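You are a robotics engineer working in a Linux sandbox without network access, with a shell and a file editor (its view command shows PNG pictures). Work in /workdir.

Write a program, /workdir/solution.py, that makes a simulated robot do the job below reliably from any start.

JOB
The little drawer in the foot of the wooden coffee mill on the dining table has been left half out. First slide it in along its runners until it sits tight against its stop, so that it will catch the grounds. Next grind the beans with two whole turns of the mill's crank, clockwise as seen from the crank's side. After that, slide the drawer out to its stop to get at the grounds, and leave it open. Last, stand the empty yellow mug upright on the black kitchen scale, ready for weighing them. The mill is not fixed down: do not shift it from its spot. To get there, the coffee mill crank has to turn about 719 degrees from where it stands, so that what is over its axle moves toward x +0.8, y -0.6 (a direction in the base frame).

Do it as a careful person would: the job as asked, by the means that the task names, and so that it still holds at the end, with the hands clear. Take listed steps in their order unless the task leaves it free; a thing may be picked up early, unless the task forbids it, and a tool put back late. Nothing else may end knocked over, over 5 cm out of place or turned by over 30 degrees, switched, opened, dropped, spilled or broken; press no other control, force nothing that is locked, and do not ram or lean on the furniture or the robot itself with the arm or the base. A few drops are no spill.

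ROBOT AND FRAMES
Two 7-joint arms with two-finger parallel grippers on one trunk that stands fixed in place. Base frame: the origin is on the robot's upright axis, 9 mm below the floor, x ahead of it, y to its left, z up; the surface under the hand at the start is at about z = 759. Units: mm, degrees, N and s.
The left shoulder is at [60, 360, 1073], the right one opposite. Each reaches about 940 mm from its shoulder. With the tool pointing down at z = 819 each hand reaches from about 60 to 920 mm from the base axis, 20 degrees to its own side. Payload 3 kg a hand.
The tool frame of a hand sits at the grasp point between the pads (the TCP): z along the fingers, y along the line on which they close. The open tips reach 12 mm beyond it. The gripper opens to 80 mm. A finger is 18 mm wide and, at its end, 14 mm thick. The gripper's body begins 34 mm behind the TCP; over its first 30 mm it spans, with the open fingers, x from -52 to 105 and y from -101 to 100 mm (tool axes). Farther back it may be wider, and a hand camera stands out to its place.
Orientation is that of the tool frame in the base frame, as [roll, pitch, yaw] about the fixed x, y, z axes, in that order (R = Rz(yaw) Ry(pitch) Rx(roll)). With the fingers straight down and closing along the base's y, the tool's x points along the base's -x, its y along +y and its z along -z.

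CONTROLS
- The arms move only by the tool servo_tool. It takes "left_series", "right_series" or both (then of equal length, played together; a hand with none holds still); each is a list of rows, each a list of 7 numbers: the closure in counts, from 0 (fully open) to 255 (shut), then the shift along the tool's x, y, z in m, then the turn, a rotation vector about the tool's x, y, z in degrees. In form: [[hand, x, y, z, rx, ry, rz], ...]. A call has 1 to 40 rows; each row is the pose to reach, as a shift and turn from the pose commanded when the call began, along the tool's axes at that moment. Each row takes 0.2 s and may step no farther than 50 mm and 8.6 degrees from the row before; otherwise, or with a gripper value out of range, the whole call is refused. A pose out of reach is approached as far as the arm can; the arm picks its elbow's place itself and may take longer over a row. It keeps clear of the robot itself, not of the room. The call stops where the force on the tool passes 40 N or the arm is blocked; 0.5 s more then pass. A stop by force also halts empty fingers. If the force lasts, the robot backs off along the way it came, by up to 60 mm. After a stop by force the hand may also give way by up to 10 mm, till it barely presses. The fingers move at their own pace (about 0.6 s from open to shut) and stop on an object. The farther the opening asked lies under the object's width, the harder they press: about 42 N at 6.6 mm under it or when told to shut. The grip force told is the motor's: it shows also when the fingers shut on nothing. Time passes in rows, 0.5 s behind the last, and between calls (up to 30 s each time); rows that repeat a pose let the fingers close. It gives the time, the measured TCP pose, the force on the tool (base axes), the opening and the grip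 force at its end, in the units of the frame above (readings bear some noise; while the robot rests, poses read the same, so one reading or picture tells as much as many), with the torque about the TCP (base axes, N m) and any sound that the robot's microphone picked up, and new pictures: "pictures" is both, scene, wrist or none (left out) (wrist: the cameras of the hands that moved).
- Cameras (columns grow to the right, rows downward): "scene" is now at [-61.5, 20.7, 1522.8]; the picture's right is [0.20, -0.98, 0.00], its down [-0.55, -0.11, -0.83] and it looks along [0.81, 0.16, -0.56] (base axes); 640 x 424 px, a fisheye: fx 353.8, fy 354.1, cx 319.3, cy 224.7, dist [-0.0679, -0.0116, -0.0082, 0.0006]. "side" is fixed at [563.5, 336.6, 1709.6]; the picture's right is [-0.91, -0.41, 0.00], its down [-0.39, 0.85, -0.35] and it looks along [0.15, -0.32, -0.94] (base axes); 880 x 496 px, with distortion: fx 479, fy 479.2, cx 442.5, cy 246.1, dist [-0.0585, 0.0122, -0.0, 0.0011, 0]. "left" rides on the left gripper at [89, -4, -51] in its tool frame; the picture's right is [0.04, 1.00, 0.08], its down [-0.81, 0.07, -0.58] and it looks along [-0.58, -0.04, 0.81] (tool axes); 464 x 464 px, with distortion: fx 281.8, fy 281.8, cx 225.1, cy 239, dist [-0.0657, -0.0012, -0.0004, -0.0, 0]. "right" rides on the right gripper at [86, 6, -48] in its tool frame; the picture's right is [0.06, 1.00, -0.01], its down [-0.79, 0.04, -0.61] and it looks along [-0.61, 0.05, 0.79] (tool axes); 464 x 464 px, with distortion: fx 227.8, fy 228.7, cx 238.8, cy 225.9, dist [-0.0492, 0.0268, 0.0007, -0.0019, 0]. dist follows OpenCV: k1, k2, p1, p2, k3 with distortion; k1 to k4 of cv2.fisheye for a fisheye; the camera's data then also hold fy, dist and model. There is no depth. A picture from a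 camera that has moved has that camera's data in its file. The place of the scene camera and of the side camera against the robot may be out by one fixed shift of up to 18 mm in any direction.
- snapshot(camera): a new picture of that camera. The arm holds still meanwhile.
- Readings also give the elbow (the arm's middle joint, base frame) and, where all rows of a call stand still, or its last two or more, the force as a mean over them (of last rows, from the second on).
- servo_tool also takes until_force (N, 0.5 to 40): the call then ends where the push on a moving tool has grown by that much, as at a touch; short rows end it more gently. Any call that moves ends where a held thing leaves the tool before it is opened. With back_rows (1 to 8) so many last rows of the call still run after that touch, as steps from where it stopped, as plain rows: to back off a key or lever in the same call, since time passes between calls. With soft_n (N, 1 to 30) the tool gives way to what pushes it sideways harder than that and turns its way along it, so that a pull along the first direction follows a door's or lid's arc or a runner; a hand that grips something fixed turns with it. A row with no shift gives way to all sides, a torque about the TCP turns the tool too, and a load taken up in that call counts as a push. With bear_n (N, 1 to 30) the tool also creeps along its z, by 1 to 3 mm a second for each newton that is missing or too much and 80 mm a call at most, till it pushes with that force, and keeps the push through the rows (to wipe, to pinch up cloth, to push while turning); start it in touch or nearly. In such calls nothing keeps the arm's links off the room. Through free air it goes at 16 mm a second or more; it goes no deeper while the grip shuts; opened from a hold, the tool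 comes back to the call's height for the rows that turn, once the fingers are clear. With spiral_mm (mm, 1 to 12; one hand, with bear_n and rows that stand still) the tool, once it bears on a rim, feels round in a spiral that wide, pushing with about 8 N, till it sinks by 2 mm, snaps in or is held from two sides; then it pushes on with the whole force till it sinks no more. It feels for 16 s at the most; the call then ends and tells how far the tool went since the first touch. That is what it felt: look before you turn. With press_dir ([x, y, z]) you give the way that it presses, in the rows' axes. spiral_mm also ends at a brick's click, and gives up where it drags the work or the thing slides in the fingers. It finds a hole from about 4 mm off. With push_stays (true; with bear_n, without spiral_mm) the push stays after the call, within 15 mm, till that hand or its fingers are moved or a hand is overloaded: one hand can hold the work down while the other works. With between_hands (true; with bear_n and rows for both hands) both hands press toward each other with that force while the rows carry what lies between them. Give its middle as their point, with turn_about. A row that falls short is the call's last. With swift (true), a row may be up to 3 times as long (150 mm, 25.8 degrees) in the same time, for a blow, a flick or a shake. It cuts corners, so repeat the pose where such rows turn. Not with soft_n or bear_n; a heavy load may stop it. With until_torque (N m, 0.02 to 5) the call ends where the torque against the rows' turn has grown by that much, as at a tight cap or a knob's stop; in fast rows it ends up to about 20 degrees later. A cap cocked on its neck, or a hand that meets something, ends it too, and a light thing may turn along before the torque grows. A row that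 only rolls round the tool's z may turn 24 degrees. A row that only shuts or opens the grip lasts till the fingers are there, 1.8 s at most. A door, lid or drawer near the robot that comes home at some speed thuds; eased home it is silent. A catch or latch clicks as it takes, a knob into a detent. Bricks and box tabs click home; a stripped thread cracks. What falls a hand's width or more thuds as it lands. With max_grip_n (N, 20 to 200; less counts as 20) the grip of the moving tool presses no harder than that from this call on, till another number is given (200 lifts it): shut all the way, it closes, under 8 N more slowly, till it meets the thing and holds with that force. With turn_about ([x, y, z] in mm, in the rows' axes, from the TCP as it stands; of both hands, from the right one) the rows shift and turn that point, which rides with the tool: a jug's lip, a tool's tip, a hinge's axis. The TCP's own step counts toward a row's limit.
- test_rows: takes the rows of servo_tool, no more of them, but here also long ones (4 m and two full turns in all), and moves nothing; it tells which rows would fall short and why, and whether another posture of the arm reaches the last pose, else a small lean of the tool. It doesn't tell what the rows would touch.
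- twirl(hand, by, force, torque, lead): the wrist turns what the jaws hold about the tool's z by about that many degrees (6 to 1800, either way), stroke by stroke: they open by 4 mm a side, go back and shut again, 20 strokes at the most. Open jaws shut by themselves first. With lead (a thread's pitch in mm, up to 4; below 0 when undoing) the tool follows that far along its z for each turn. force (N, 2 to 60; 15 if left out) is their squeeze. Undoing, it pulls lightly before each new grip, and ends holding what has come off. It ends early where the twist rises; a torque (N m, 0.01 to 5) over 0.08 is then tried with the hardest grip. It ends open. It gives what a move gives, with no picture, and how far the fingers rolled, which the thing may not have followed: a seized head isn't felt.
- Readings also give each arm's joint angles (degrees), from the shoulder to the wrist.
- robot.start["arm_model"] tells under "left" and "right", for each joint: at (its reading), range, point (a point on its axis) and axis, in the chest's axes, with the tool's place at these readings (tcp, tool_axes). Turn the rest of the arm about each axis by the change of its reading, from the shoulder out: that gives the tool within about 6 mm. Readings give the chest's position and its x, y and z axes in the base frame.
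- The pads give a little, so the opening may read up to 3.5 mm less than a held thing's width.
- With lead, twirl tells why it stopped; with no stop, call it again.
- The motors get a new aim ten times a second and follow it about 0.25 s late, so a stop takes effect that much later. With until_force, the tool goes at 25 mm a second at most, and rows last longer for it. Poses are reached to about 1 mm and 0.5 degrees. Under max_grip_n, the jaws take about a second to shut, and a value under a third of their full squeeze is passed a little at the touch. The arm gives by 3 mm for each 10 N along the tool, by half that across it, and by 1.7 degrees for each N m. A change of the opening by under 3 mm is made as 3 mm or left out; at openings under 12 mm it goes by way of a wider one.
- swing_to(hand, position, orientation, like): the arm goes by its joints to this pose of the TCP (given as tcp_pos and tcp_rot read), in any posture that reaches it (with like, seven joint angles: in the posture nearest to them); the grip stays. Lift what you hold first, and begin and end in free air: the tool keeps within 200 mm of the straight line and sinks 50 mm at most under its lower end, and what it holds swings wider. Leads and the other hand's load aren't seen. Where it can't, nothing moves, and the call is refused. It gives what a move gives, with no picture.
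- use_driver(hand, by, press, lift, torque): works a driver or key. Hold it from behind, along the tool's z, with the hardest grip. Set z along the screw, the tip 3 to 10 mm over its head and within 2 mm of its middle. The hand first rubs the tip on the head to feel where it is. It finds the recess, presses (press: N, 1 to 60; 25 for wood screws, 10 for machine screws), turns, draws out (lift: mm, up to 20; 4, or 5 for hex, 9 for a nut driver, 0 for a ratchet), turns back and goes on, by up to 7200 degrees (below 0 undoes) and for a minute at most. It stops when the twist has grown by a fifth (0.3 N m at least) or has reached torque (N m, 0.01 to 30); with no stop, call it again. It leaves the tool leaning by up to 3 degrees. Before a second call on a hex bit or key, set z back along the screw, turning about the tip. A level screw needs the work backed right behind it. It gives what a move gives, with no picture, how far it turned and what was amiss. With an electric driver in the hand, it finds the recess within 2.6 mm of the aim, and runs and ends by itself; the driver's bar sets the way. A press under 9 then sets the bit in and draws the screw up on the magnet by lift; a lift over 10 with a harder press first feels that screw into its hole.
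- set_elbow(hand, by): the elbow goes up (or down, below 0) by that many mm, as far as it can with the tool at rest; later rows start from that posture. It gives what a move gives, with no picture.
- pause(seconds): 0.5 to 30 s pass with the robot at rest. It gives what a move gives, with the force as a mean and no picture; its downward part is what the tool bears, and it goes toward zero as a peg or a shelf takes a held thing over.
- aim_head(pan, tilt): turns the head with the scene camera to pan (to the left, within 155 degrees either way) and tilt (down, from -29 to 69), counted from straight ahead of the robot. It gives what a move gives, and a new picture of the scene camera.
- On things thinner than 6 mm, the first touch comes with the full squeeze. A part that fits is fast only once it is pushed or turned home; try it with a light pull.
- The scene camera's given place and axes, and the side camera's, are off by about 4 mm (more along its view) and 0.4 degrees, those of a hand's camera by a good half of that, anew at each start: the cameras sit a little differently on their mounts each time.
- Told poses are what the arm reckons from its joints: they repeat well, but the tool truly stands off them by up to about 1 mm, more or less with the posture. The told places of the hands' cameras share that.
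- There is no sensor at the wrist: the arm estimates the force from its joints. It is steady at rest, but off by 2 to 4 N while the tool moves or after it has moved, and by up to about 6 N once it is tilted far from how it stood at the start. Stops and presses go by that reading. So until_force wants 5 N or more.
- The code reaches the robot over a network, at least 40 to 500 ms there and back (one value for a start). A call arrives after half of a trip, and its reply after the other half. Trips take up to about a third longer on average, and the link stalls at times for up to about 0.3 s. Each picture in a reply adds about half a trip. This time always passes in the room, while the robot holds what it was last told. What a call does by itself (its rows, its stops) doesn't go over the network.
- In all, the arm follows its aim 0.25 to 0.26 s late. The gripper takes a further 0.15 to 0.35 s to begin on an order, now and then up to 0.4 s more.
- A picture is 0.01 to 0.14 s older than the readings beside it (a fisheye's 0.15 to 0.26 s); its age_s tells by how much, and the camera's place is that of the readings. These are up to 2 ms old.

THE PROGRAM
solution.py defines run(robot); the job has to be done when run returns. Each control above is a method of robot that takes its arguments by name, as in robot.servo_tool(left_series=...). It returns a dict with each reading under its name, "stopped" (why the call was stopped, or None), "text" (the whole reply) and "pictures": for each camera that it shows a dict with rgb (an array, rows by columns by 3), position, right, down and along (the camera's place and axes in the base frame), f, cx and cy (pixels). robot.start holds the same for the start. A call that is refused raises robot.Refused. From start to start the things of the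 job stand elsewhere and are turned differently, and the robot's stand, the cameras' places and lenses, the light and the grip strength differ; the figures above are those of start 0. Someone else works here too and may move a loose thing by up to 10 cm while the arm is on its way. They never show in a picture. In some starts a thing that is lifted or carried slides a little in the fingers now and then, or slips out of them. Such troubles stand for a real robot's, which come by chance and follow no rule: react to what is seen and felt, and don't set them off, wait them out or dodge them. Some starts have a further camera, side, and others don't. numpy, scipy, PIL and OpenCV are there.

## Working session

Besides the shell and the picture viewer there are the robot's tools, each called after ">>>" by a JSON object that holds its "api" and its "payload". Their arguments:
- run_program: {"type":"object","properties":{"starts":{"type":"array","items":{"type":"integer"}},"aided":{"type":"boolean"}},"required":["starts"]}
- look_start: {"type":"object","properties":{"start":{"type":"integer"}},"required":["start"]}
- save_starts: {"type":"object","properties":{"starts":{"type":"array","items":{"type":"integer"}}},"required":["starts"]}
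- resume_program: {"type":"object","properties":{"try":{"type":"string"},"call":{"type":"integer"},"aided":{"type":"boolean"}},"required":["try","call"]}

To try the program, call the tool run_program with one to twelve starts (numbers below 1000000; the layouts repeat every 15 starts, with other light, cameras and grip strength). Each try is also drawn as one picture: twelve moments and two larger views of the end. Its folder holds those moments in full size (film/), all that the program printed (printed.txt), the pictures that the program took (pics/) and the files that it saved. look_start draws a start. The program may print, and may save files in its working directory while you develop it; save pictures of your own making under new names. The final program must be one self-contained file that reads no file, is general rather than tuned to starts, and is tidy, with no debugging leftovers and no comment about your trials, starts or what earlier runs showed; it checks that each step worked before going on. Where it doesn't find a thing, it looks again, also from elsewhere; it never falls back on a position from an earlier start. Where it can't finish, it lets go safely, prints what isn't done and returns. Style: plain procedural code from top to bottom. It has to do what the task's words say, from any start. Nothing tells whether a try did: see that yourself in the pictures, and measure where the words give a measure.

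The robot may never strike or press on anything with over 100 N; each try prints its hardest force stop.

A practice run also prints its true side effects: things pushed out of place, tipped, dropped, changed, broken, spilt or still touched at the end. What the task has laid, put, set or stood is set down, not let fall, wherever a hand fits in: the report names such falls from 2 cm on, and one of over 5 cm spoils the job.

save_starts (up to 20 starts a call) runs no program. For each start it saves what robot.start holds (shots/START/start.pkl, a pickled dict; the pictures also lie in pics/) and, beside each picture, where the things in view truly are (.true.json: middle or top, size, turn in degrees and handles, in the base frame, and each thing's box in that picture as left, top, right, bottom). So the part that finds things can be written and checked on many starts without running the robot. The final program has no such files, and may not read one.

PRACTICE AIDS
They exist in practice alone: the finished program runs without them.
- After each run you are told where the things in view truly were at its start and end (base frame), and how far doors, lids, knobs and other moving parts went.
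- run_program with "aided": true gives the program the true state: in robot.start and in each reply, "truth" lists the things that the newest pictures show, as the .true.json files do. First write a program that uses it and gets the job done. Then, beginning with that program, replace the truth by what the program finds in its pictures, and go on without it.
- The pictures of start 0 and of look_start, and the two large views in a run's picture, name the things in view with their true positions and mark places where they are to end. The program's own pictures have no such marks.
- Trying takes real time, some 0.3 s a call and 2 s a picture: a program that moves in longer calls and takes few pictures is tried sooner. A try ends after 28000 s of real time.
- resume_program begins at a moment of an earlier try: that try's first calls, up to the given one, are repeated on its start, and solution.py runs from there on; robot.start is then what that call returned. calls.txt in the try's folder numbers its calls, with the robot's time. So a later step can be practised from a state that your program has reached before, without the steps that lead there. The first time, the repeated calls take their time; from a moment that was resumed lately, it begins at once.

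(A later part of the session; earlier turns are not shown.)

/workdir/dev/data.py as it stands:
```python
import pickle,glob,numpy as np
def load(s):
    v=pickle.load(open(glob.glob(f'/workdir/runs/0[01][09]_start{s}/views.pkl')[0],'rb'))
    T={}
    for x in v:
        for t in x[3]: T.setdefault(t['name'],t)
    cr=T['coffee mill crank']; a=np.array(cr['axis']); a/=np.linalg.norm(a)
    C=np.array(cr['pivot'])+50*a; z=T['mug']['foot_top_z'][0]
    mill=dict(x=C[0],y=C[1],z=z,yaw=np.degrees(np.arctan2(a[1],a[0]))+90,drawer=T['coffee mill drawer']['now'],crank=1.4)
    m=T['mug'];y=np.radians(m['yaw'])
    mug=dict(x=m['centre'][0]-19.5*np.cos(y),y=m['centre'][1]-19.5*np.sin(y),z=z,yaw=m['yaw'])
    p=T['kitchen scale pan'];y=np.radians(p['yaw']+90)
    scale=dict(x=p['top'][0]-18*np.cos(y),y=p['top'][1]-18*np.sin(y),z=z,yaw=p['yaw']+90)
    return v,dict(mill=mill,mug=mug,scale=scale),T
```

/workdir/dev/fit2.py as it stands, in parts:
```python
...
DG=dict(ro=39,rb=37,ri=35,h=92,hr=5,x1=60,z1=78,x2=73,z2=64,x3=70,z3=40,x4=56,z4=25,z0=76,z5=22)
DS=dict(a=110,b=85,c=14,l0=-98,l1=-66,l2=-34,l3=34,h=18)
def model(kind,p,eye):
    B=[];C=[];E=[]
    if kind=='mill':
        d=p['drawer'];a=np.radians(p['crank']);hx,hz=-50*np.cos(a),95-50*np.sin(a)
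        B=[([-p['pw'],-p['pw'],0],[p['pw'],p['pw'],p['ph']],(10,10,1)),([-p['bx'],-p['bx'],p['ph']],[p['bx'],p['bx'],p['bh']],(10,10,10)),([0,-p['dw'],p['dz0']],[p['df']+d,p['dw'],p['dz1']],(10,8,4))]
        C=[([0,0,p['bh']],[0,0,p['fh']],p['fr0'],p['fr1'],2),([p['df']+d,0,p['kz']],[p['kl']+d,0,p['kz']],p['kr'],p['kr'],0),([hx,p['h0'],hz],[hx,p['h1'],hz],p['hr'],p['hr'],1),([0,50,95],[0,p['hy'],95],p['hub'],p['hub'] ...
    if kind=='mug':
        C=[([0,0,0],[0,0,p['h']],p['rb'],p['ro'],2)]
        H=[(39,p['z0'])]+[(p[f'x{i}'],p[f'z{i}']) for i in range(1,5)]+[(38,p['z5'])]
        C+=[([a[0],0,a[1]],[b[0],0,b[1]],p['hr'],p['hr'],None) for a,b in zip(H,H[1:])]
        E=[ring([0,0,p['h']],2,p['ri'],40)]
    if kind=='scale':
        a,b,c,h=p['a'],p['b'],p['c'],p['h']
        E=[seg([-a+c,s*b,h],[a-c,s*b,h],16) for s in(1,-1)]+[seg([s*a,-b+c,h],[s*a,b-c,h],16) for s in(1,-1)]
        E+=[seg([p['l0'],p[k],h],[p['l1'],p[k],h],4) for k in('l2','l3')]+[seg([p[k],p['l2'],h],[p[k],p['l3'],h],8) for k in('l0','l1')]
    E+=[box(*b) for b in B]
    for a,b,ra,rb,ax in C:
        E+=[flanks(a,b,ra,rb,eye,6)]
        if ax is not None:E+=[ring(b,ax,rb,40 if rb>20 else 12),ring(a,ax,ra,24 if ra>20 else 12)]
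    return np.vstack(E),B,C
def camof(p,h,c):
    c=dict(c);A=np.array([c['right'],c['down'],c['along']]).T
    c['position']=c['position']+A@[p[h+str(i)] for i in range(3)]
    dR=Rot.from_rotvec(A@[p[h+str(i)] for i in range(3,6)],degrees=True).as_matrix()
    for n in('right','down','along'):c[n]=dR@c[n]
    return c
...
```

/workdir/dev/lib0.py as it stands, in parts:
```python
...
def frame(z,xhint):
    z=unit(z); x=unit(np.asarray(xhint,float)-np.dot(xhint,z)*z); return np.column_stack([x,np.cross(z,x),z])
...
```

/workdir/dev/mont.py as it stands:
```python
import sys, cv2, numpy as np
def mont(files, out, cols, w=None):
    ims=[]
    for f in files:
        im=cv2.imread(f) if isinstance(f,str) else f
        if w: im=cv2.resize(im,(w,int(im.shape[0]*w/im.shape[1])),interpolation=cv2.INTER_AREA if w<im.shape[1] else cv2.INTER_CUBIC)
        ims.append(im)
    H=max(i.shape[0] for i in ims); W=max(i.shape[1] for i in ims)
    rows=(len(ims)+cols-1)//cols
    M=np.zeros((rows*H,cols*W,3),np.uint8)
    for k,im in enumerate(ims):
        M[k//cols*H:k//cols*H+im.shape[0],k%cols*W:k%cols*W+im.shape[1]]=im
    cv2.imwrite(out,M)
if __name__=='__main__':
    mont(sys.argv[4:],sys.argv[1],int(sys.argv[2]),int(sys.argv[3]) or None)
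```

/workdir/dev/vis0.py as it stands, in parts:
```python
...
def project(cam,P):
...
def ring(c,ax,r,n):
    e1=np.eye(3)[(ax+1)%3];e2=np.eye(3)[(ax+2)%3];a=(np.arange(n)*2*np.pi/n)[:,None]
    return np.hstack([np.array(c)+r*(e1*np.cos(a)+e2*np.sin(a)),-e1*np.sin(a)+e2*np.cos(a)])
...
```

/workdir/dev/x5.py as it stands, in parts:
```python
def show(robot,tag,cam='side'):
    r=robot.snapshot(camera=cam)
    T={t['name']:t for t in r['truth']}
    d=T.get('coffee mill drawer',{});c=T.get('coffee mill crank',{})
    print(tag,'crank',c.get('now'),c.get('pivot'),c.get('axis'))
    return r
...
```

View /workdir/dev/m1.png

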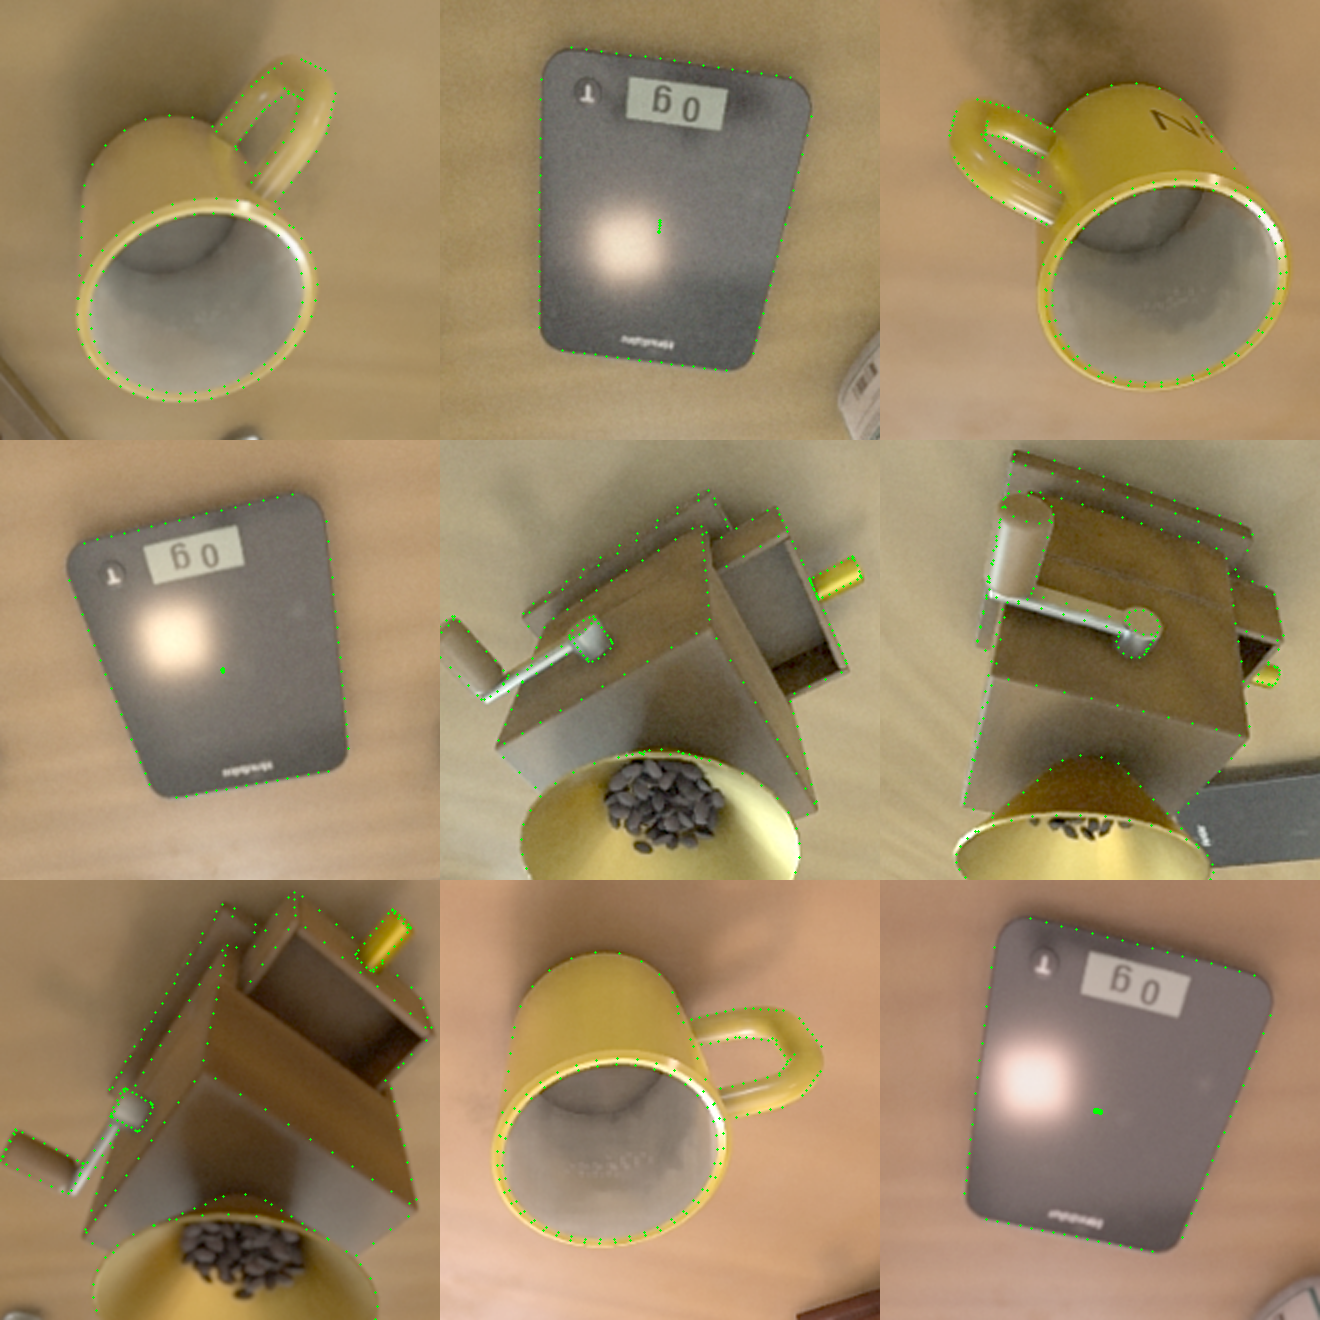

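```bash
cd /workdir; sed -i "s/l0=-98,l1=-66,l2=-34,l3=34/m0=-95,m1=-67,m2=-30,m3=34/; s/p\['l0'\]/p['m0']/; s/p\['l1'\]/p['m1']/; s/('l2','l3')/('m2','m3')/; s/p\['l2'\]/p['m2']/; s/p\['l3'\]/p['m3']/; s/('l0','l1')/('m0','m1')/" dev/fit2.py; python3 dev/fit2.py 1.0 | tail -3
cat > dev/t1.py <<'E'
import sys,pickle; sys.path.insert(0,'dev')
from mont import *
from data import *
from vis0 import *
np.set_printoptions(precision=2,suppress=True,linewidth=200)
def feat(c,P):
    L=np.log(cv2.GaussianBlur(c['rgb'].astype(np.float32),(0,0),.8)+4)
    uv=project(c,P).astype(np.float32)
    x=np.median(cv2.remap(L,uv[None,:,0],uv[None,:,1],1)[0],0)
    return np.array([x.mean(),x[2]-(x[0]+x[1])/2,x[1]-x[0]])
for s in range(15,30):
    v,t,T=load(s);c=v[0][1]
    P=lambda k,q:np.array([t[k]['x'],t[k]['y'],t[k]['z']])+q
    tab=feat(c,P('mill',ring([0,0,0],2,160,30)[:,:3]))
    print(s,'table',tab,'mill',feat(c,P('mill',ring([0,0,60],2,30,30)[:,:3]))-tab,'scale',feat(c,P('scale',ring([0,0,18],2,50,30)[:,:3]))-tab,'in',feat(c,P('mug',ring([0,0,92],2,15,30)[:,:3]))-tab,'wall',feat(c,P('mug',ring([0,0,20],2,15,30)[:,:3]))-tab)
E
python3 dev/t1.py
```

```text
mill pw=58.9±0.4 ph=11.9±0.4 bx=49.2±0.2 bh=125.9±0.6 fr0=16.6±0.6 fr1=49.3±0.3 fh=170.3±0.6 dw=38.5±0.6 dz0=12.6±1.7 dz1=55.0±1.7 df=49.4±0.4 kr=4.3±1.0 kl=71.0±0.5 kz=34.8±0.9 hr=8.3±0.2 h0=60.3±0.4 h1=91.3±0.6 hub=7.1±0.7 hy=62.4±0.3 ay=58.6±0.8 ar=3.3±0.9
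mug ro=38.9±1.0 rb=37.4±0.3 ri=35.9±0.3 h=92.1±0.2 hr=5.2±0.4 x1=60.7±0.6 z1=78.0±0.5 x2=71.2±0.9 z2=65.0±0.6 x3=70.0±0.5 z3=39.0±0.6 x4=56.8±0.5 z4=24.5±0.6 z0=76.0±0.5 z5=21.7±0.6 ex=0.1±0.6 ey=-0.3±0.6
scale a=108.3±1.1 b=84.5±0.4 c=14.0±0.0 m0=-97.6±0.9 m1=-73.0±1.0 m2=-30.3±0.3 m3=30.1±0.4 h=18.0±0.0 ex=-0.7±1.1 ey=0.1±0.5
15 table [ 4.74 -0.5  -0.21] mill [-1.34 -0.47 -0.26] scale [-1.08  0.38  0.15] in [0.03 0.25 0.11] wall [-0.51 -0.76 -0.11]
16 table [ 4.67 -0.26 -0.08] mill [-1.47 -0.35 -0.26] scale [-1.15  0.24  0.11] in [-0.49  0.06  0.11] wall [-0.69 -0.73 -0.05]
17 table [ 4.68 -0.52 -0.25] mill [-1.48 -0.34 -0.24] scale [-1.24  0.28  0.18] in [-0.35  0.13  0.17] wall [-0.78 -1.37 -0.05]
18 table [ 4.41 -0.56 -0.23] mill [-1.44 -0.57 -0.14] scale [-1.01  0.46  0.17] in [-0.06  0.34  0.18] wall [-0.39 -0.69  0.  ]
19 table [ 4.49 -0.59 -0.3 ] mill [-1.15 -0.1  -0.13] scale [-1.03  0.51  0.26] in [0.16 0.36 0.18] wall [-0.36 -0.56 -0.07]
20 table [ 4.46 -0.6  -0.29] mill [-1.29 -0.69 -0.23] scale [-1.08  0.44  0.19] in [0.11 0.25 0.13] wall [-0.5  -1.32 -0.03]
21 table [ 4.64 -0.32 -0.31] mill [-1.14 -0.38 -0.18] scale [-1.07  0.26  0.22] in [-0.18  0.11  0.24] wall [-0.57 -0.97  0.11]
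22 table [ 4.57 -0.4  -0.23] mill [-1.26 -0.35 -0.13] scale [-0.92  0.26  0.22] in [-0.02  0.11  0.21] wall [-0.45 -0.9   0.03]
23 table [ 4.54 -0.6  -0.16] mill [-1.22 -0.25 -0.1 ] scale [-1.18  0.44  0.19] in [-0.17  0.28  0.17] wall [-0.46 -0.95 -0.03]
24 table [ 4.62 -0.34 -0.27] mill [-1.21 -0.51 -0.16] scale [-1.22  0.27  0.16] in [-0.04  0.13  0.17] wall [-0.4  -1.24  0.02]
25 table [ 4.84 -0.37 -0.16] mill [-1.4  -0.33 -0.41] scale [-1.16  0.3   0.15] in [-0.25  0.13  0.14] wall [-0.71 -1.09  0.05]
26 table [ 4.65 -0.44 -0.15] mill [-1.27 -0.45 -0.24] scale [-1.03  0.38  0.16] in [-0.13  0.2   0.16] wall [-0.54 -0.93 -0.06]
27 table [ 4.75 -0.43 -0.29] mill [-1.56 -0.55 -0.25] scale [-1.32  0.28  0.16] in [-0.23  0.19  0.16] wall [-0.62 -0.86 -0.04]
28 table [ 4.8  -0.35 -0.24] mill [-1.33 -0.26 -0.14] scale [-1.36  0.29  0.19] in [-0.42  0.09  0.12] wall [-0.72 -0.92 -0.07]
29 table [ 4.73 -0.35 -0.22] mill [-1.58 -0.17 -0.22] scale [-1.27  0.17  0.19] in [-0.47  0.1   0.13] wall [-0.79 -1.16 -0.09]
```

```bash
mkdir -p /workdir/src; cd /workdir; cat > src/a_head.py <<'E'
"""Shut the coffee mill's drawer, crank two turns, open the drawer, stand the mug on the scale.

The mill, the mug and the scale are found by fitting wire models to the pictures. Each has its own
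frame: the origin lies on the table under its middle and Z points up. The mill's X is the way its
drawer comes out and its Y the crank's side; the mug's X points to its handle; the scale's X points
away from its display. Units are mm, degrees and N.
"""
import cv2
import numpy as np
from scipy import ndimage
from scipy.spatial.transform import Rotation

UP = np.array([0.0, 0.0, 1.0])
TABLE_GUESS = 750.0
MOUNT_SPREAD = (1.7, 1.7, 2.3, 0.22, 0.22, 0.22)

MOUNT = {camera: np.zeros(6) for camera in ("left", "right", "scene")}

E
cat > src/b_vision.py <<'E'

# ---------------------------------------------------------------- shapes

def unit(v):
    return v / np.linalg.norm(v, axis=-1, keepdims=True)


def heading(degrees):
    a = np.radians(degrees)
    return np.stack([np.cos(a), np.sin(a), np.zeros_like(a)], -1)


def bearing(v):
    return np.degrees(np.arctan2(v[..., 1], v[..., 0]))


def wrapped(degrees):
    return (degrees + 180) % 360 - 180


def foot(thing):
    return np.array([thing["x"], thing["y"], thing["z"]])


def axes(thing):
    return np.array([heading(thing["yaw"]), heading(thing["yaw"] + 90), UP])


def to_base(thing, points):
    return foot(thing) + thing["size"] * np.asarray(points, float) @ axes(thing)


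def to_thing(thing, points):
    return (points - foot(thing)) @ axes(thing).T / thing["size"]


def crank_grip(angle):
    """Where the crank's grip stands in the mill's X-Z plane; the angle grows clockwise."""
    return np.array([-50 * np.cos(np.radians(angle)), 0, 95 - 50 * np.sin(np.radians(angle))])


def solids(thing):
    """The thing's parts: (part, "box", low, high) or (part, "cone" / "rod", end, end, radius, radius)."""
    if thing["kind"] == "scale":
        return [("body", "box", (-109, -85, 0), (109, 85, 18))]
    if thing["kind"] == "mug":
        loop = [(39, 0, 76), (60.5, 0, 78), (71, 0, 65), (70, 0, 39), (57, 0, 24.5), (38, 0, 22)]
        return [("body", "cone", (0, 0, 0), (0, 0, 92), 37.4, 39.2)] + [
            ("handle", "rod", a, b, 5.2, 5.2) for a, b in zip(loop, loop[1:])]
    out = thing["drawer"]
    x, _, z = crank_grip(thing["crank"])
    return [("body", "box", (-59, -59, 0), (59, 59, 12)),
            ("body", "box", (-49.3, -49.3, 12), (49.3, 49.3, 125.7)),
            ("body", "cone", (0, 0, 125.7), (0, 0, 170.2), 16.5, 49.3),
            ("body", "cone", (0, 49, 95), (0, 62.4, 95), 7, 7),
            ("drawer", "box", (out - 20, -38.8, 13), (out + 49.3, 38.8, 54)),
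            ("drawer", "cone", (out + 49.3, 0, 34.3), (out + 71.2, 0, 34.3), 5.4, 5.4),
            ("crank", "rod", (0, 58.5, 95), (x, 58.5, z), 3.6, 3.6),
            ("crank", "cone", (x, 60.5, z), (x, 91.4, z), 8.3, 8.3)]


def segment(a, b, count):
    """Edge samples: each row holds a point and the edge's direction there."""
    a, b = np.asarray(a, float), np.asarray(b, float)
    share = (np.arange(count)[:, None] + 0.5) / count
    return np.hstack([a + (b - a) * share, np.tile(unit(b - a), (count, 1))])


def circle(centre, axis, radius):
    first = unit(np.cross(axis, [0.6, 0.5, 0.62]))
    second = np.cross(axis, first)
    a = np.linspace(0, 2 * np.pi, int(8 + radius * 0.8), endpoint=False)[:, None]
    return np.hstack([centre + radius * (first * np.cos(a) + second * np.sin(a)),
                      second * np.cos(a) - first * np.sin(a)])


def solid_edges(solid, eye):
    shape, a, b = solid[1], np.array(solid[2], float), np.array(solid[3], float)
    if shape == "box":
        corners = [np.where([i & 1, i & 2, i & 4], b, a) for i in range(8)]
        return [segment(corners[i], corners[i + step], int((b - a)[axis] / 11 + 1.5))
                for axis, step in enumerate((1, 2, 4)) for i in range(8) if not i & step]
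    radius_a, radius_b = solid[4:]
    axis = unit(b - a)
    height = (eye - a) @ axis
    toward = eye - a - height * axis
    radius_at_eye = radius_a + (radius_b - radius_a) * height / np.linalg.norm(b - a)
    cos = np.clip(radius_at_eye / np.linalg.norm(toward), -1, 1)
    edges = []
    for side in (1, -1):
        outward = cos * unit(toward) + side * np.sqrt(1 - cos ** 2) * np.cross(axis, unit(toward))
        edges.append(segment(a + radius_a * outward, b + radius_b * outward, 6))
    if shape == "cone":
        edges += [circle(a, axis, radius_a), circle(b, axis, radius_b)]
    return edges


def edges_of(thing, eye, part=None):
    """Edge samples of the thing, or of one part of it, in its own frame."""
    if thing["kind"] == "scale":
        rim = [((-95, y, 18), (95, y, 18)) for y in (-84.6, 84.6)] + [((x, -70, 18), (x, 70, 18)) for x in (-109, 109)]
        display = [(-97.6, -30.2, 18), (-73, -30.2, 18), (-73, 30.2, 18), (-97.6, 30.2, 18)]
        return np.vstack([segment(a, b, 16) for a, b in rim]
                         + [segment(display[i - 1], display[i], 8) for i in range(4)])
    edges = [edge for solid in solids(thing) if part in (None, solid[0]) for edge in solid_edges(solid, eye)]
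    if thing["kind"] == "mug" and part is None:
        edges.append(circle(92 * UP, UP, 35.8))
    return np.vstack(edges)


def distance_to(solid, points):
    """How far the points lie outside the solid (below 0: inside)."""
    a, b = np.array(solid[2], float), np.array(solid[3], float)
    if solid[1] == "box":
        beyond = np.maximum(a - points, points - b)
    else:
        length = np.linalg.norm(b - a)
        height = (points - a) @ unit(b - a)
        off_axis = np.sqrt(np.maximum(((points - a) ** 2).sum(-1) - height ** 2, 0))
        radius = np.interp(height, (0, length), solid[4:])
        beyond = np.stack([off_axis - radius, np.maximum(-height, height - length)], -1)
    return np.linalg.norm(np.maximum(beyond, 0), axis=-1) + np.minimum(beyond.max(-1), 0)


def clearance(thing, points):
    """How far points of the base frame lie from the thing."""
    own = to_thing(thing, points)
    return np.min([distance_to(solid, own) for solid in solids(thing)], 0)


def hidden(thing, points, eye):
    """Which points, in the thing's frame, the thing hides from the eye."""
    rays = points[:, None] + unit(eye - points)[:, None] * np.geomspace(1.5, 190, 30)[:, None]
    return np.any([(distance_to(solid, rays) < -0.6).any(1) for solid in solids(thing)], 0)


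# ---------------------------------------------------------------- pictures

def make_view(camera, picture):
    """A picture with the maps that the searches read."""
    rgb = picture["rgb"].astype(np.float32)
    tone = cv2.GaussianBlur(np.sqrt(rgb + 4), (0, 0), 0.8)
    slope = cv2.Sobel(tone, -1, 1, 0, scale=0.125) + 1j * cv2.Sobel(tone, -1, 0, 1, scale=0.125)
    energy = (abs(slope) ** 2).sum(2)
    grain = (slope ** 2).sum(2) / (energy + 5 * np.median(energy) + 0.01)
    grain = cv2.GaussianBlur(np.dstack([grain.real, grain.imag]).astype(np.float32), (0, 0), 1.0)
    red, green, blue = cv2.split(np.log(cv2.GaussianBlur(rgb, (0, 0), 1.0) + 4))
    colour = np.dstack([(red + green + blue) / 3, blue - (red + green) / 2, green - red])
    return dict(picture, camera=camera, tone=tone, grain=grain, colour=colour)


def camera_pose(view):
    """The camera's place and axes, corrected by what is known of its mount."""
    mount = MOUNT[view["camera"]]
    rows = np.array([view["right"], view["down"], view["along"]], float)
    return view["position"] + mount[:3] @ rows, Rotation.from_rotvec(mount[3:], degrees=True).as_matrix().T @ rows


def project(view, points):
    eye, rows = camera_pose(view)
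    q = (points - eye) @ rows.T
    depth = np.maximum(q[..., 2], 1e-3)
    x, y, k = q[..., 0] / depth, q[..., 1] / depth, view["dist"]
    if view["model"] == "fisheye":
        r = np.hypot(x, y) + 1e-9
        t = np.arctan(r)
        gain = t * np.polyval([k[3], k[2], k[1], k[0], 1], t * t) / r
        x, y = x * gain, y * gain
    else:
        r2 = np.minimum(x * x + y * y, 3)
        gain = np.polyval([k[4], k[1], k[0], 1], r2)
        x, y = (x * gain + 2 * k[2] * x * y + k[3] * (r2 + 2 * x * x),
                y * gain + 2 * k[3] * x * y + k[2] * (r2 + 2 * y * y))
    return np.stack([view["f"] * x + view["cx"], view["fy"] * y + view["cy"]], -1)


def sample(image, pixels, outside=0.0):
    return cv2.remap(image, pixels.astype(np.float32), None, cv2.INTER_LINEAR, borderValue=(outside,) * 3)


def edge_pixels(view, thing):
    eye = to_thing(thing, camera_pose(view)[0])
    return project(view, to_base(thing, edges_of(thing, eye)[:, :3]))


def visible_edges(view, thing, part=None):
    """Edge points in the base frame, their pixels and normals in the picture, and which of them show."""
    eye = to_thing(thing, camera_pose(view)[0])
    edges = edges_of(thing, eye, part)
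    points = to_base(thing, edges[:, :3])
    pixels = project(view, points)
    along = unit(project(view, to_base(thing, edges[:, :3] + edges[:, 3:])) - pixels + 1e-9)
    inside = ((pixels > 6) & (pixels < np.array(view["rgb"].shape[1::-1]) - 7)).all(1)
    return points, pixels, along[:, ::-1] * [-1, 1], inside & ~hidden(thing, edges[:, :3], eye)


# ---------------------------------------------------------------- finding and measuring

def grid(centre, reach, step):
    """Points on a level grid about the centre."""
    xs, ys = (np.arange(-(r // step), r // step + 1) * step for r in np.broadcast_to(reach, 2))
    return centre + np.stack(np.broadcast_arrays(xs[:, None], ys, 0.0), -1)


def likely_spots(view, kind, centre, reach):
    """The best few places for the thing, going by its colours against what lies round it."""
    spots = grid(centre, reach, 7)
    toward = unit((camera_pose(view)[0] - spots) * [1, 1, 0]).reshape(-1, 1, 3)

    def colours(radii, heights, half_arc=180):
        """Lower quartile, median and upper quartile of (light, blueness, greenness) on arcs about each spot."""
        radius, angle, height = (v.reshape(-1, 1) for v in np.meshgrid(
            radii, np.radians(np.linspace(-half_arc, half_arc, 13)[:-1] + half_arc / 12), heights))
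        outward = toward * np.cos(angle) + np.cross(UP, toward) * np.sin(angle)
        pixels = project(view, spots.reshape(-1, 1, 3) + radius * outward + height * UP)
        values = np.sort(sample(view["colour"], pixels, np.nan), axis=1)
        return values[:, (np.array([0.25, 0.5, 0.75]) * len(radius)).astype(int)].transpose(1, 2, 0)

    if kind == "mug":
        inside, wall, around = colours((14, 27), 92), colours(38, (20, 50), 55), colours(46, 92)
        score = (inside[0, 1] - wall[2, 1] + inside[0, 1] - around[2, 1]
                 - 4 * np.maximum(abs(wall[1, 2] - inside[1, 2] + 0.22) - 0.22, 0)
                 - np.maximum(inside[1, 0] - wall[1, 0] - 0.8, 0))
    elif kind == "mill":
        inside, around = colours(42, (30, 100)), colours((105, 125), 10, 130)
        score = around[0, 0] - inside[2, 0] - 2 * np.maximum(inside[1, 2] - around[1, 2] + 0.05, 0)
    else:
        inside, around = colours((45, 78), 18), colours((125, 145), 0)
        score = np.minimum(around[0, 0] - inside[2, 0], 1) + 3 * np.minimum(inside[0, 1] - around[2, 1], 0.3)
    score = np.nan_to_num(score, nan=-9).reshape(spots.shape[:2])
    peaks = np.argwhere((score == ndimage.maximum_filter(score, 13)) & (score > max(0.2, 0.5 * score.max())))
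    return [spots[i, j] for i, j in sorted(peaks, key=lambda peak: -score[tuple(peak)])[:3]]


def edge_match(view, thing, part=None, reach=0):
    """How well the picture's edges follow the model's, at the best level shift within reach; and that shift."""
    points, pixels, normals, shows = visible_edges(view, thing, part)
    if not shows.any():
        return 0.0, np.zeros(3)
    points, pixels, (nx, ny) = points[shows], pixels[shows], normals[shows].T
    shifts = grid(np.zeros(3), reach, 2.5).reshape(-1, 3)
    per_mm = np.array([project(view, points + step) - pixels for step in np.eye(3)])
    grain = sample(view["grain"], pixels + np.tensordot(shifts, per_mm, 1))
    scores = (grain[..., 0] * (nx * nx - ny * ny) + grain[..., 1] * 2 * nx * ny).sum(1) / (len(points) + 12)
    return scores.max(), shifts[scores.argmax()]


def fit(thing, views, spread, cameras=(), reaches=(6, 4, 3, 2, 2)):
    """Least-squares fit of the thing's values named in spread, and of the cameras' mounts, to the edges."""
    thing = dict(thing)
    unknowns = [(thing, key, thing[key], sigma) for key, sigma in spread.items()]
    unknowns += [(MOUNT[camera], i, 0.0, sigma) for camera in cameras for i, sigma in enumerate(MOUNT_SPREAD)]
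    for reach in reaches:
        normal_matrix = np.diag([sigma ** -2.0 for *_, sigma in unknowns])
        pull = normal_matrix @ [prior - owner[key] for owner, key, prior, _ in unknowns]
        for view in views:
            _, pixels, normals, shows = visible_edges(view, thing)
            if not shows.any():
                continue
            pixels, normals = pixels[shows], normals[shows]
            steps = np.arange(-reach - 1, reach + 1.01, 0.25)
            profile = sample(view["tone"], pixels[:, None] + normals[:, None] * steps[:, None])
            contrast, steps = np.linalg.norm(profile[:, 8:] - profile[:, :-8], axis=2) / 2, steps[4:-4]
            best = (contrast * np.exp(-0.5 * (steps / reach) ** 2)).argmax(1)
            error, strength = steps[best], contrast[np.arange(len(best)), best]
            weight = np.minimum(strength / 0.6, 1) * (strength > 0.15) * (abs(error) < reach)
            weight /= 1 + (error / (0.35 * reach)) ** 2
            slopes = []
            for owner, key, _, _ in unknowns:
                owner[key] += 1e-3
                slopes.append(((edge_pixels(view, thing)[shows] - pixels) * normals).sum(1) / 1e-3)
                owner[key] -= 1e-3
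            normal_matrix += (slopes * weight) @ np.transpose(slopes)
            pull += (slopes * weight) @ error
        for (owner, key, _, _), change in zip(unknowns, np.linalg.solve(normal_matrix, pull)):
            owner[key] += change
    return thing


def best_value(views, thing, key, values, part):
    """The thing with the value of key at which the part matches the pictures best."""
    return max((dict(thing, **{key: value}) for value in values),
               key=lambda trial: sum(edge_match(view, trial, part)[0] for view in views))


def search(view, thing, reach):
    """Find the thing within reach of where it is thought to be. Gives it with its match under "match"."""
    best = dict(thing, match=0.0)
    yaws = np.arange(0, 360, 30 if thing["kind"] == "mug" else 9.0)
    for x, y, _ in likely_spots(view, thing["kind"], foot(thing), reach):
        trials = []
        for yaw in yaws:
            match, shift = edge_match(view, dict(thing, x=x, y=y, yaw=yaw), reach=25)
            trials.append(dict(thing, x=x + shift[0], y=y + shift[1], yaw=yaw, match=match))
        for trial in sorted(trials, key=lambda t: -t["match"])[:4]:
            trial = fit(trial, [view], dict(x=20, y=20, yaw=10), reaches=(5, 3, 2))
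            if thing["kind"] == "mug":
                trial = best_value([view], trial, "yaw", np.arange(0, 360, 5.0), "handle")
            trial["match"] = edge_match(view, trial)[0]
            best = max(best, trial, key=lambda t: t["match"])
    return best
E
cat > dev/vload.py <<'E'
import sys; sys.path.insert(0,'/workdir/dev')
import glob
for _f in sorted(glob.glob('/workdir/src/[a-z]_*.py')): exec(compile(open(_f).read(),_f,'exec'))
from data import load
from mont import mont
import time,pickle
np.set_printoptions(precision=1,suppress=True,linewidth=200)
def new(kind,**k): return {**dict(kind=kind,x=780.,y=0.,z=750.,yaw=0.,size=1.,drawer=30.,crank=0.),**k}
def err(a,t,keys=('x','y','z','yaw')): return np.array([wrapped(a[k]-t[k]) if k in('yaw','crank') else a[k]-t[k] for k in keys])
def draw(view,*things,crop=None,k=2):
    im=(255*(view['rgb'][...,::-1]/255.)**.6).astype(np.uint8);im=cv2.resize(im,None,fx=k,fy=k,interpolation=cv2.INTER_CUBIC)
    for t in things:
        _,uv,n,v=visible_edges(view,t)
        for q in uv[v]:cv2.circle(im,tuple(np.round((q+.5)*k-.5).astype(int)),1,(0,255,0),-1)
    if crop:
        c=(uv[v].mean(0)*k) if v.any() else np.array([232*k,232*k]); im=cv2.getRectSubPix(im,(crop*k,crop*k),tuple(map(float,c)))
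    return im
E
cat > dev/t2.py <<'E'
from vload import *
for s in range(15,30):
    v,t,T=load(s);hv=make_view('scene',v[0][1]);line=f'{s} '
    for kind in('mill','mug','scale'):
        t0=time.time();sp=likely_spots(hv,kind,np.array([800,0,750.]),(330,620));t1=time.time()
        r=search(hv,new(kind,x=800.),(330,620))
        line+=f"| {kind} {[int(np.hypot(p[0]-t[kind]['x'],p[1]-t[kind]['y'])) for p in sp]} {err(r,t[kind],('x','y','yaw'))} m={r['match']:.2f} {t1-t0:.1f}s {time.time()-t1:.1f}s "
    print(line)
E
python3 dev/t2.py
```

```text
15 | mill [45] [ -42.6    6.  -158.2] m=0.21 0.1s 0.8s | mug [24, 323, 487] [18.3  3.   0. ] m=0.57 0.1s 2.1s | scale [13] [12.9  8.4 -0.4] m=0.67 0.1s 0.1s 
16 | mill [47] [-20.   14.4  -2.7] m=0.36 0.1s 0.8s | mug [24, 437, 366] [-14.4  17.1  33. ] m=0.50 0.1s 2.1s | scale [27] [-17.5  11.9   0.3] m=0.62 0.1s 0.1s 
17 | mill [11] [ 7.  -2.5 -0.7] m=0.41 0.1s 0.8s | mug [10] [ 6.1 -3.5 -7. ] m=0.48 0.1s 0.8s | scale [35] [ 4.4 -5.8 -0.1] m=0.66 0.1s 0.1s 
18 | mill [60] [ -67.2    4.8 -161.9] m=0.15 0.1s 0.8s | mug [11, 229, 447] [-8.9  1.4 -2. ] m=0.34 0.1s 2.1s | scale [25] [-3.6  0.4 -0.5] m=0.61 0.1s 0.1s 
19 | mill [31] [-8.6 10.2 -0.9] m=0.35 0.1s 0.8s | mug [18, 624, 314] [-14.8  12.9   2. ] m=0.36 0.1s 2.1s | scale [19] [-5.9  8.5 -0.7] m=0.63 0.1s 0.1s 
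20 | mill [46] [-10.9  -1.1   3.2] m=0.31 0.1s 0.8s | mug [4, 345] [-0.5  2.6  0. ] m=0.46 0.1s 1.5s | scale [37] [-4.3 -6.7 -0.8] m=0.63 0.1s 0.1s 
21 | mill [70, 659] [ -44.    19.7 -130.1] m=0.20 0.1s 1.6s | mug [15, 431, 242] [-15.6   0.4   5. ] m=0.40 0.1s 2.2s | scale [10] [-12.7  -4.1  -0.4] m=0.62 0.1s 0.1s 
22 | mill [48] [ -22.7   30.2 -131. ] m=0.20 0.1s 0.8s | mug [12, 274, 147] [ 6.  12.9  1. ] m=0.43 0.1s 2.3s | scale [33] [6.3 8.9 0.2] m=0.66 0.1s 0.1s 
23 | mill [57] [ -62.8    6.8 -153.3] m=0.23 0.1s 0.8s | mug [20, 279, 188] [-13.3  17.2  -2. ] m=0.41 0.1s 2.1s | scale [13] [-10.6   5.   -1. ] m=0.66 0.1s 0.1s 
24 | mill [62, 645] [-38.4  12.9 139.9] m=0.22 0.1s 1.6s | mug [8, 264] [-10.5  -6.8   4. ] m=0.45 0.1s 1.5s | scale [15] [ -8.2 -12.9  -0. ] m=0.63 0.1s 0.1s 
25 | mill [66] [ -68.7    4.3 -155.7] m=0.22 0.1s 0.8s | mug [13] [-15.4  10.2  -4. ] m=0.40 0.1s 0.8s | scale [14] [-11.7   5.3  -0.4] m=0.64 0.1s 0.1s 
26 | mill [63] [ -66.2    5.7 -157.3] m=0.20 0.1s 0.8s | mug [8, 278, 198] [-11.9  10.2   3. ] m=0.46 0.1s 2.1s | scale [50, 16] [-13.2   1.9  -0.1] m=0.66 0.1s 0.2s 
27 | mill [65] [ -67.9   -8.4 -158.2] m=0.22 0.1s 0.8s | mug [5, 421, 288] [-9.2 -5.6 -3. ] m=0.43 0.1s 2.2s | scale [23] [ -4.9 -11.7  -0. ] m=0.66 0.1s 0.1s 
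28 | mill [50] [ -51.9   15.5 -157.5] m=0.20 0.1s 0.8s | mug [19, 477] [ 5.8 14.7  6. ] m=0.57 0.1s 1.5s | scale [47] [ 9.9 16.5 -0.8] m=0.62 0.1s 0.1s 
29 | mill [56] [ -32.2   24.  -132. ] m=0.18 0.1s 0.8s | mug [11] [0.1 3.8 0. ] m=0.43 0.1s 0.8s | scale [44] [   5.5   11.6 -179.4] m=0.47 0.1s 0.1s 
```

```bash
cd /workdir; python3 - <<'E'
s=open('src/b_vision.py').read()
a=s.index('    def colours(radii');b=s.index('    score = np.nan_to_num')
s=s[:a]+'''    def colours(radii, heights, half_arc=180):
        """Mean light, blueness and greenness on arcs about each spot that face the camera."""
        radius, angle, height = (v.reshape(-1, 1) for v in np.meshgrid(
            radii, np.radians(np.linspace(-half_arc, half_arc, 13)[:-1] + half_arc / 12), heights))
        outward = toward * np.cos(angle) + np.cross(UP, toward) * np.sin(angle)
        pixels = project(view, spots.reshape(-1, 1, 3) + radius * outward + height * UP)
        return np.ma.masked_invalid(sample(view["colour"], pixels, np.nan)).mean(1).filled(np.nan).T

    if kind == "mug":
        inside, wall, around = colours((14, 29), 92), colours(38, (20, 50), 55), colours(44, 92)
        score = (2 * inside[1] - wall[1] - around[1] - 4 * np.maximum(abs(wall[2] - inside[2] + 0.22) - 0.22, 0)
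                 - np.maximum(inside[0] - wall[0] - 0.8, 0))
    elif kind == "mill":
        inside, around = colours(50, (15, 60, 110), 90), colours((95, 115), 10, 140)
        score = around[0] - inside[0] - 3 * np.maximum(inside[2] - around[2] + 0.05, 0)
    else:
        inside, around = colours((50, 82), 18), colours((115, 135), 0)
        score = around[0] - inside[0] + 2 * (inside[1] - around[1]).clip(max=0.5)
'''+s[b:]
open('src/b_vision.py','w').write(s)
E
python3 dev/t2.py
```

```text
15 | mill [16] [16.2  8.2 -2.2] m=0.36 0.2s 0.8s | mug [17, 329, 487] [18.4  3.   0. ] m=0.57 0.1s 2.2s | scale [7] [13.   8.3 -0.4] m=0.67 0.1s 0.2s 
16 | mill [43] [-20.4  15.2   0.7] m=0.36 0.1s 0.9s | mug [23, 211, 439] [-15.6  17.2  33. ] m=0.50 0.1s 2.2s | scale [19, 288, 289] [-17.5  11.8   0.3] m=0.62 0.1s 0.3s 
17 | mill [11] [ 7.  -2.5 -0.7] m=0.41 0.1s 0.8s | mug [12, 422] [ 6.  -3.4 -2. ] m=0.48 0.1s 1.5s | scale [26, 298] [ 3.7 -5.9 -0.3] m=0.66 0.1s 0.2s 
18 | mill [25] [-6.3  2.2 -1.9] m=0.35 0.1s 0.8s | mug [11, 229, 442] [-8.9  1.4 -2. ] m=0.34 0.1s 2.2s | scale [9] [-4.9  0.2 -0.6] m=0.62 0.1s 0.1s 
19 | mill [37] [-8.6 10.2 -0.9] m=0.35 0.1s 0.8s | mug [16, 623, 347] [-15.3  11.7  -3. ] m=0.36 0.1s 2.2s | scale [12] [-6.1  8.4 -0.8] m=0.63 0.1s 0.2s 
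20 | mill [25] [-4.5 -2.  -1.6] m=0.36 0.1s 0.8s | mug [4, 352, 533] [-0.3  2.7  0. ] m=0.46 0.1s 2.3s | scale [15] [-3.2 -6.6 -0.7] m=0.64 0.1s 0.2s 
21 | mill [35] [-13.9  -3.4   0.3] m=0.37 0.1s 0.8s | mug [15, 245, 469] [-15.6   0.4   5. ] m=0.40 0.1s 2.2s | scale [10] [-12.7  -4.1  -0.4] m=0.62 0.1s 0.2s 
22 | mill [23] [ 8.1 12.2 -2.5] m=0.40 0.1s 0.8s | mug [14, 154] [ 6.1 13.   1. ] m=0.43 0.1s 1.6s | scale [24, 338, 315] [6.3 8.9 0.2] m=0.66 0.1s 0.3s 
23 | mill [35] [-10.9   9.8  -1.3] m=0.34 0.1s 0.9s | mug [15, 213, 290] [-12.4  18.7  -2. ] m=0.41 0.1s 2.3s | scale [17] [-10.4   5.   -0.8] m=0.66 0.1s 0.2s 
24 | mill [27] [-11.6 -10.4  -1.3] m=0.38 0.1s 0.9s | mug [12, 276, 555] [-10.5  -6.9   4. ] m=0.44 0.1s 2.3s | scale [15] [ -8.2 -12.9  -0. ] m=0.63 0.1s 0.2s 
25 | mill [38] [-12.5   6.7  -3.5] m=0.37 0.2s 1.0s | mug [17, 318] [-15.4  10.   -4. ] m=0.40 0.1s 1.6s | scale [8] [-11.7   5.4  -0.4] m=0.64 0.1s 0.2s 
26 | mill [35] [-11.6   7.2  -3.1] m=0.37 0.1s 0.9s | mug [18, 309, 214] [-11.9  10.3   3. ] m=0.46 0.1s 2.2s | scale [6, 464] [-13.4   1.7  -0.2] m=0.66 0.1s 0.2s 
27 | mill [31] [-7.8 -6.9  0.1] m=0.37 0.1s 0.9s | mug [14, 421, 288] [-9.  -5.9 -3. ] m=0.43 0.1s 2.3s | scale [20] [ -4.9 -12.3  -0.5] m=0.66 0.1s 0.2s 
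28 | mill [24] [ 8.4 14.8 -0.5] m=0.35 0.1s 0.9s | mug [11, 477, 282] [ 6.1 14.8  6. ] m=0.57 0.1s 2.3s | scale [16, 298, 296] [ 9.  16.9 -1. ] m=0.63 0.1s 0.3s 
29 | mill [29] [-1.2  6.3  0.4] m=0.37 0.1s 0.9s | mug [5] [0.3 3.7 0. ] m=0.43 0.1s 0.9s | scale [22, 300, 737] [-2.7  8.1  0.3] m=0.62 0.1s 0.3s 
```

```bash
cd /workdir; sed -i 's/colours(50, (15, 60, 110), 90), colours((95, 115), 10, 140)/colours(55, (10, 55, 105), 90), colours((100, 120), 0, 140)/' src/b_vision.py; cat > dev/t3.py <<'E'
from vload import *
rng=np.random.default_rng(0);E=[];E0=[]
for s in range(15,30):
    for k in MOUNT: MOUNT[k][:]=0
    v,t,T=load(s);V=[make_view(x[0].split()[-1] if 'mill' in x[0] else 'right' if 'mug' in x[0] else 'left' if x[0]=='scale' else 'scene',x[1]) for x in v]
    line=f'{s} '
    hs=[round(search(V[0],new('mug',x=p[0],y=p[1]),8)['match'],2) for p in likely_spots(V[0],'mug',np.array([800,0,750.]),(330,620))]
    sp=likely_spots(V[0],'mill',np.array([800,0,750.]),(330,620))[0]-[t['mill']['x'],t['mill']['y'],750]
    line+=f'{hs} {sp[:2]}'
    g=lambda kind,**k:new(kind,x=t[kind]['x']+rng.uniform(-70,70),y=t[kind]['y']+rng.uniform(-70,70),**k)
    t0=time.time();ms=[search(V[i],g('mill'),130) for i in(1,7)]
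    for m in ms: line+=f" {err(m,t['mill'],('x','y','yaw'))} {m['match']:.2f}"
    mv=V[1:4]+V[7:10]
    m=fit(ms[0],mv,dict(x=20,y=20,z=20,yaw=5),reaches=(12,9,6,4,3))
    m=best_value(mv,m,'drawer',np.arange(0,66,2.),'drawer');m=best_value(mv,m,'crank',np.arange(-180,180,4.),'crank')
    m0=fit(m,mv,dict(x=20,y=20,z=20,yaw=5,drawer=5,crank=5,size=.03))
    m=fit(m0,mv,dict(x=20,y=20,z=20,yaw=5,drawer=5,crank=5,size=.03),('left','right'))
    K=('x','y','z','yaw','drawer','crank');E.append(list(err(m,t['mill'],K))+[m['size']*100]);E0.append(list(err(m0,t['mill'],K))+[m0['size']*100])
    line+=f" -> {np.array(E[-1])} {time.time()-t0:.0f}s"
    for kind,i in(('mug',4),('mug',5),('scale',6)):
        r=search(V[i],g(kind,z=m['z']),130);line+=f" | {err(r,t[kind],('x','y','yaw'))} {r['match']:.2f}"
    print(line)
np.set_printoptions(precision=2)
print(np.mean(E0,0),np.std(E0,0));print(np.mean(E,0),np.std(E,0))
E
python3 dev/t3.py
```

```text
15 [np.float64(0.57), np.float64(0.18), np.float64(0.24)] [ 4.3 13.3] [1.9 2.7 1.2] 0.42 [  13.6   -5.5 -160. ] 0.17 -> [-0.5  0.1  1.   0.1 -0.1  0.1 99.8] 7s | [ 0.5 -0.1  0. ] 0.65 | [ 0.8 -0.2  0. ] 0.61 | [-0.5 -0.9 -0. ] 0.71
16 [np.float64(0.5), np.float64(0.2), np.float64(0.28)] [-26.5  17. ] [-3.1 -3.9 -3.1] 0.30 [-4.1 -1.7 -3.1] 0.33 -> [ -0.6  -0.3  -1.   -0.3  -0.6   0.2 100.1] 6s | [ 1. -1. -2.] 0.61 | [ 0.3 -0.9 -2. ] 0.60 | [32.  13.8  1.8] 0.27
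17 [np.float64(0.48), np.float64(0.27)] [-2.9 -0.4] [ 0.6 -2.2 -1.3] 0.46 [ 1.8 -3.1 -0.5] 0.54 -> [ 0.5  0.5  3.3 -0.  -0.3  0.1 99.1] 6s | [ 0.5 -2.1 -2. ] 0.66 | [-0.1 -3.1 -2. ] 0.61 | [ 35.7  -3.6 178.7] 0.31
18 [np.float64(0.34), np.float64(0.21), np.float64(0.19)] [-11.1   3.4] [-2.2 -3.3  0.4] 0.49 [-3.  -0.   0.1] 0.47 -> [ 0.5 -0.4  1.7  0.2  0.1  0.6 99.8] 6s | [ 1.6 -1.4 -2. ] 0.63 | [ 0.7 -1.  -2. ] 0.60 | [ 36.1   3.4 178.1] 0.30
19 [np.float64(0.36), np.float64(0.17), np.float64(0.22)] [-18.8  17.2] [0.  2.  0.3] 0.47 [ 6.  -2.9  1.7] 0.31 -> [ 0.5  0.1  0.7 -0.3 -0.3  0.6 99.5] 6s | [-0.9 -1.1  7. ] 0.57 | [-2.  -0.5  2. ] 0.57 | [ 0.   0.2 -0.1] 0.76
20 [np.float64(0.46), np.float64(0.17), np.float64(0.25)] [-11.3   0.7] [ 4.   0.8 -0.1] 0.40 [ 1.8 -3.1 -0.6] 0.28 -> [  0.7  -0.1   1.4   0.2  -0.1   0.5 100. ] 6s | [1.2 0.3 0. ] 0.67 | [ 0.8 -0.4  0. ] 0.65 | [-0.1 -0.1 -0.5] 0.78
21 [np.float64(0.4), np.float64(0.19), np.float64(0.28)] [-21.5  -2. ] [-5.9 -0.7  2.1] 0.35 [-8.2  0.2  0.9] 0.40 -> [-1.1  0.2  1.4 -0.1 -0.4  0.2 99.8] 6s | [-0.6  0.5  0. ] 0.59 | [0.1 0.9 0. ] 0.56 | [-1.  -0.4 -0.7] 0.73
22 [np.float64(0.43), np.float64(0.19)] [-3.5 16. ] [-1.   2.   1.5] 0.51 [   2.3   -2.9 -177.4] 0.32 -> [-0.8  0.4  0.6  0.1 -0.4 -0.8 99.5] 5s | [-0.5  0.1  1. ] 0.65 | [-0.7 -0.6  1. ] 0.63 | [  34.1   -7.5 -179.7] 0.28
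23 [np.float64(0.41), np.float64(0.17), np.float64(0.22)] [-18.9  14.2] [-1.7 -5.3 -0.4] 0.37 [-5.8  0.4 -0. ] 0.38 -> [  0.7  -0.2  -1.5  -0.2   0.3   0.9 100.7] 6s | [ 1.  -0.7 -2. ] 0.59 | [-0.1 -0.6 -7. ] 0.57 | [-1.1  0.4 -0.7] 0.76
24 [np.float64(0.44), np.float64(0.18), np.float64(0.21)] [-20.3  -5.9] [-2.6 -5.1 -1.6] 0.35 [-7.8  3.3 88.3] 0.25 -> [  1.    0.1  -0.3  -0.2   0.4   0.4 100.5] 7s | [ 0.6  0.7 -1. ] 0.64 | [ 0.2  1.3 -1. ] 0.57 | [ 34.3   7.4 179.6] 0.28
25 [np.float64(0.4), np.float64(0.18)] [-23.8   8.2] [0.6 1.5 1.6] 0.48 [ 1.1 -0.  -2.7] 0.35 -> [ 0.5  0.2  1.4 -0.1  0.3  0.4 99.6] 6s | [0.4 0.2 1. ] 0.68 | [-0.1  0.1  1. ] 0.66 | [  34.    -8.1 -179.8] 0.30
26 [np.float64(0.46), np.float64(0.21), np.float64(0.17)] [-20.5   8. ] [ 1.3 -2.2 -2.8] 0.32 [-2.2 -0.2 -2.9] 0.40 -> [ 1.5  0.6  1.  -0.1  0.1 -0.  99.2] 6s | [ 1.7 -0.2 -2. ] 0.56 | [ 1.9 -0.7 -2. ] 0.60 | [1.3 1.6 0.3] 0.72
27 [np.float64(0.43), np.float64(0.23), np.float64(0.19)] [-16.4  -7.9] [-2.  -3.3  1.9] 0.43 [-2.1  6.   1.1] 0.42 -> [ 1.  -0.3  2.  -0.2  0.1  0.2 99.4] 6s | [ 1.1 -2.  -3. ] 0.54 | [ 1.2 -1.9 -3. ] 0.51 | [  36.    -1.5 -179.8] 0.34
28 [np.float64(0.57), np.float64(0.23), np.float64(0.19)] [-2.1 18.4] [0.5 4.1 0.4] 0.48 [ 6.8 -7.3  0.6] 0.40 -> [-1.3  1.4 -3.9  0.   0.6  0.2 99.6] 6s | [-1.3 -0.   1. ] 0.64 | [-0.8  1.   1. ] 0.61 | [ 32.7 -12.4 179.6] 0.31
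29 [np.float64(0.43)] [-14.    9.5] [-1.9 -0.7  1.3] 0.49 [ 0.3 -2.3  1.4] 0.49 -> [  0.2  -0.3  -0.1   0.1  -0.5   0.1 100.7] 6s | [-0.1 -0.5  0. ] 0.63 | [-0.8  0.4  0. ] 0.57 | [ 33.5  12.7 179.2] 0.33
[-0.25 -0.9   1.12 -0.06 -0.08  0.39 99.61] [1.58 1.29 1.94 0.33 1.28 1.04 0.64]
[ 0.19  0.14  0.52 -0.05 -0.06  0.24 99.82] [0.82 0.45 1.65 0.18 0.35 0.36 0.48]
```

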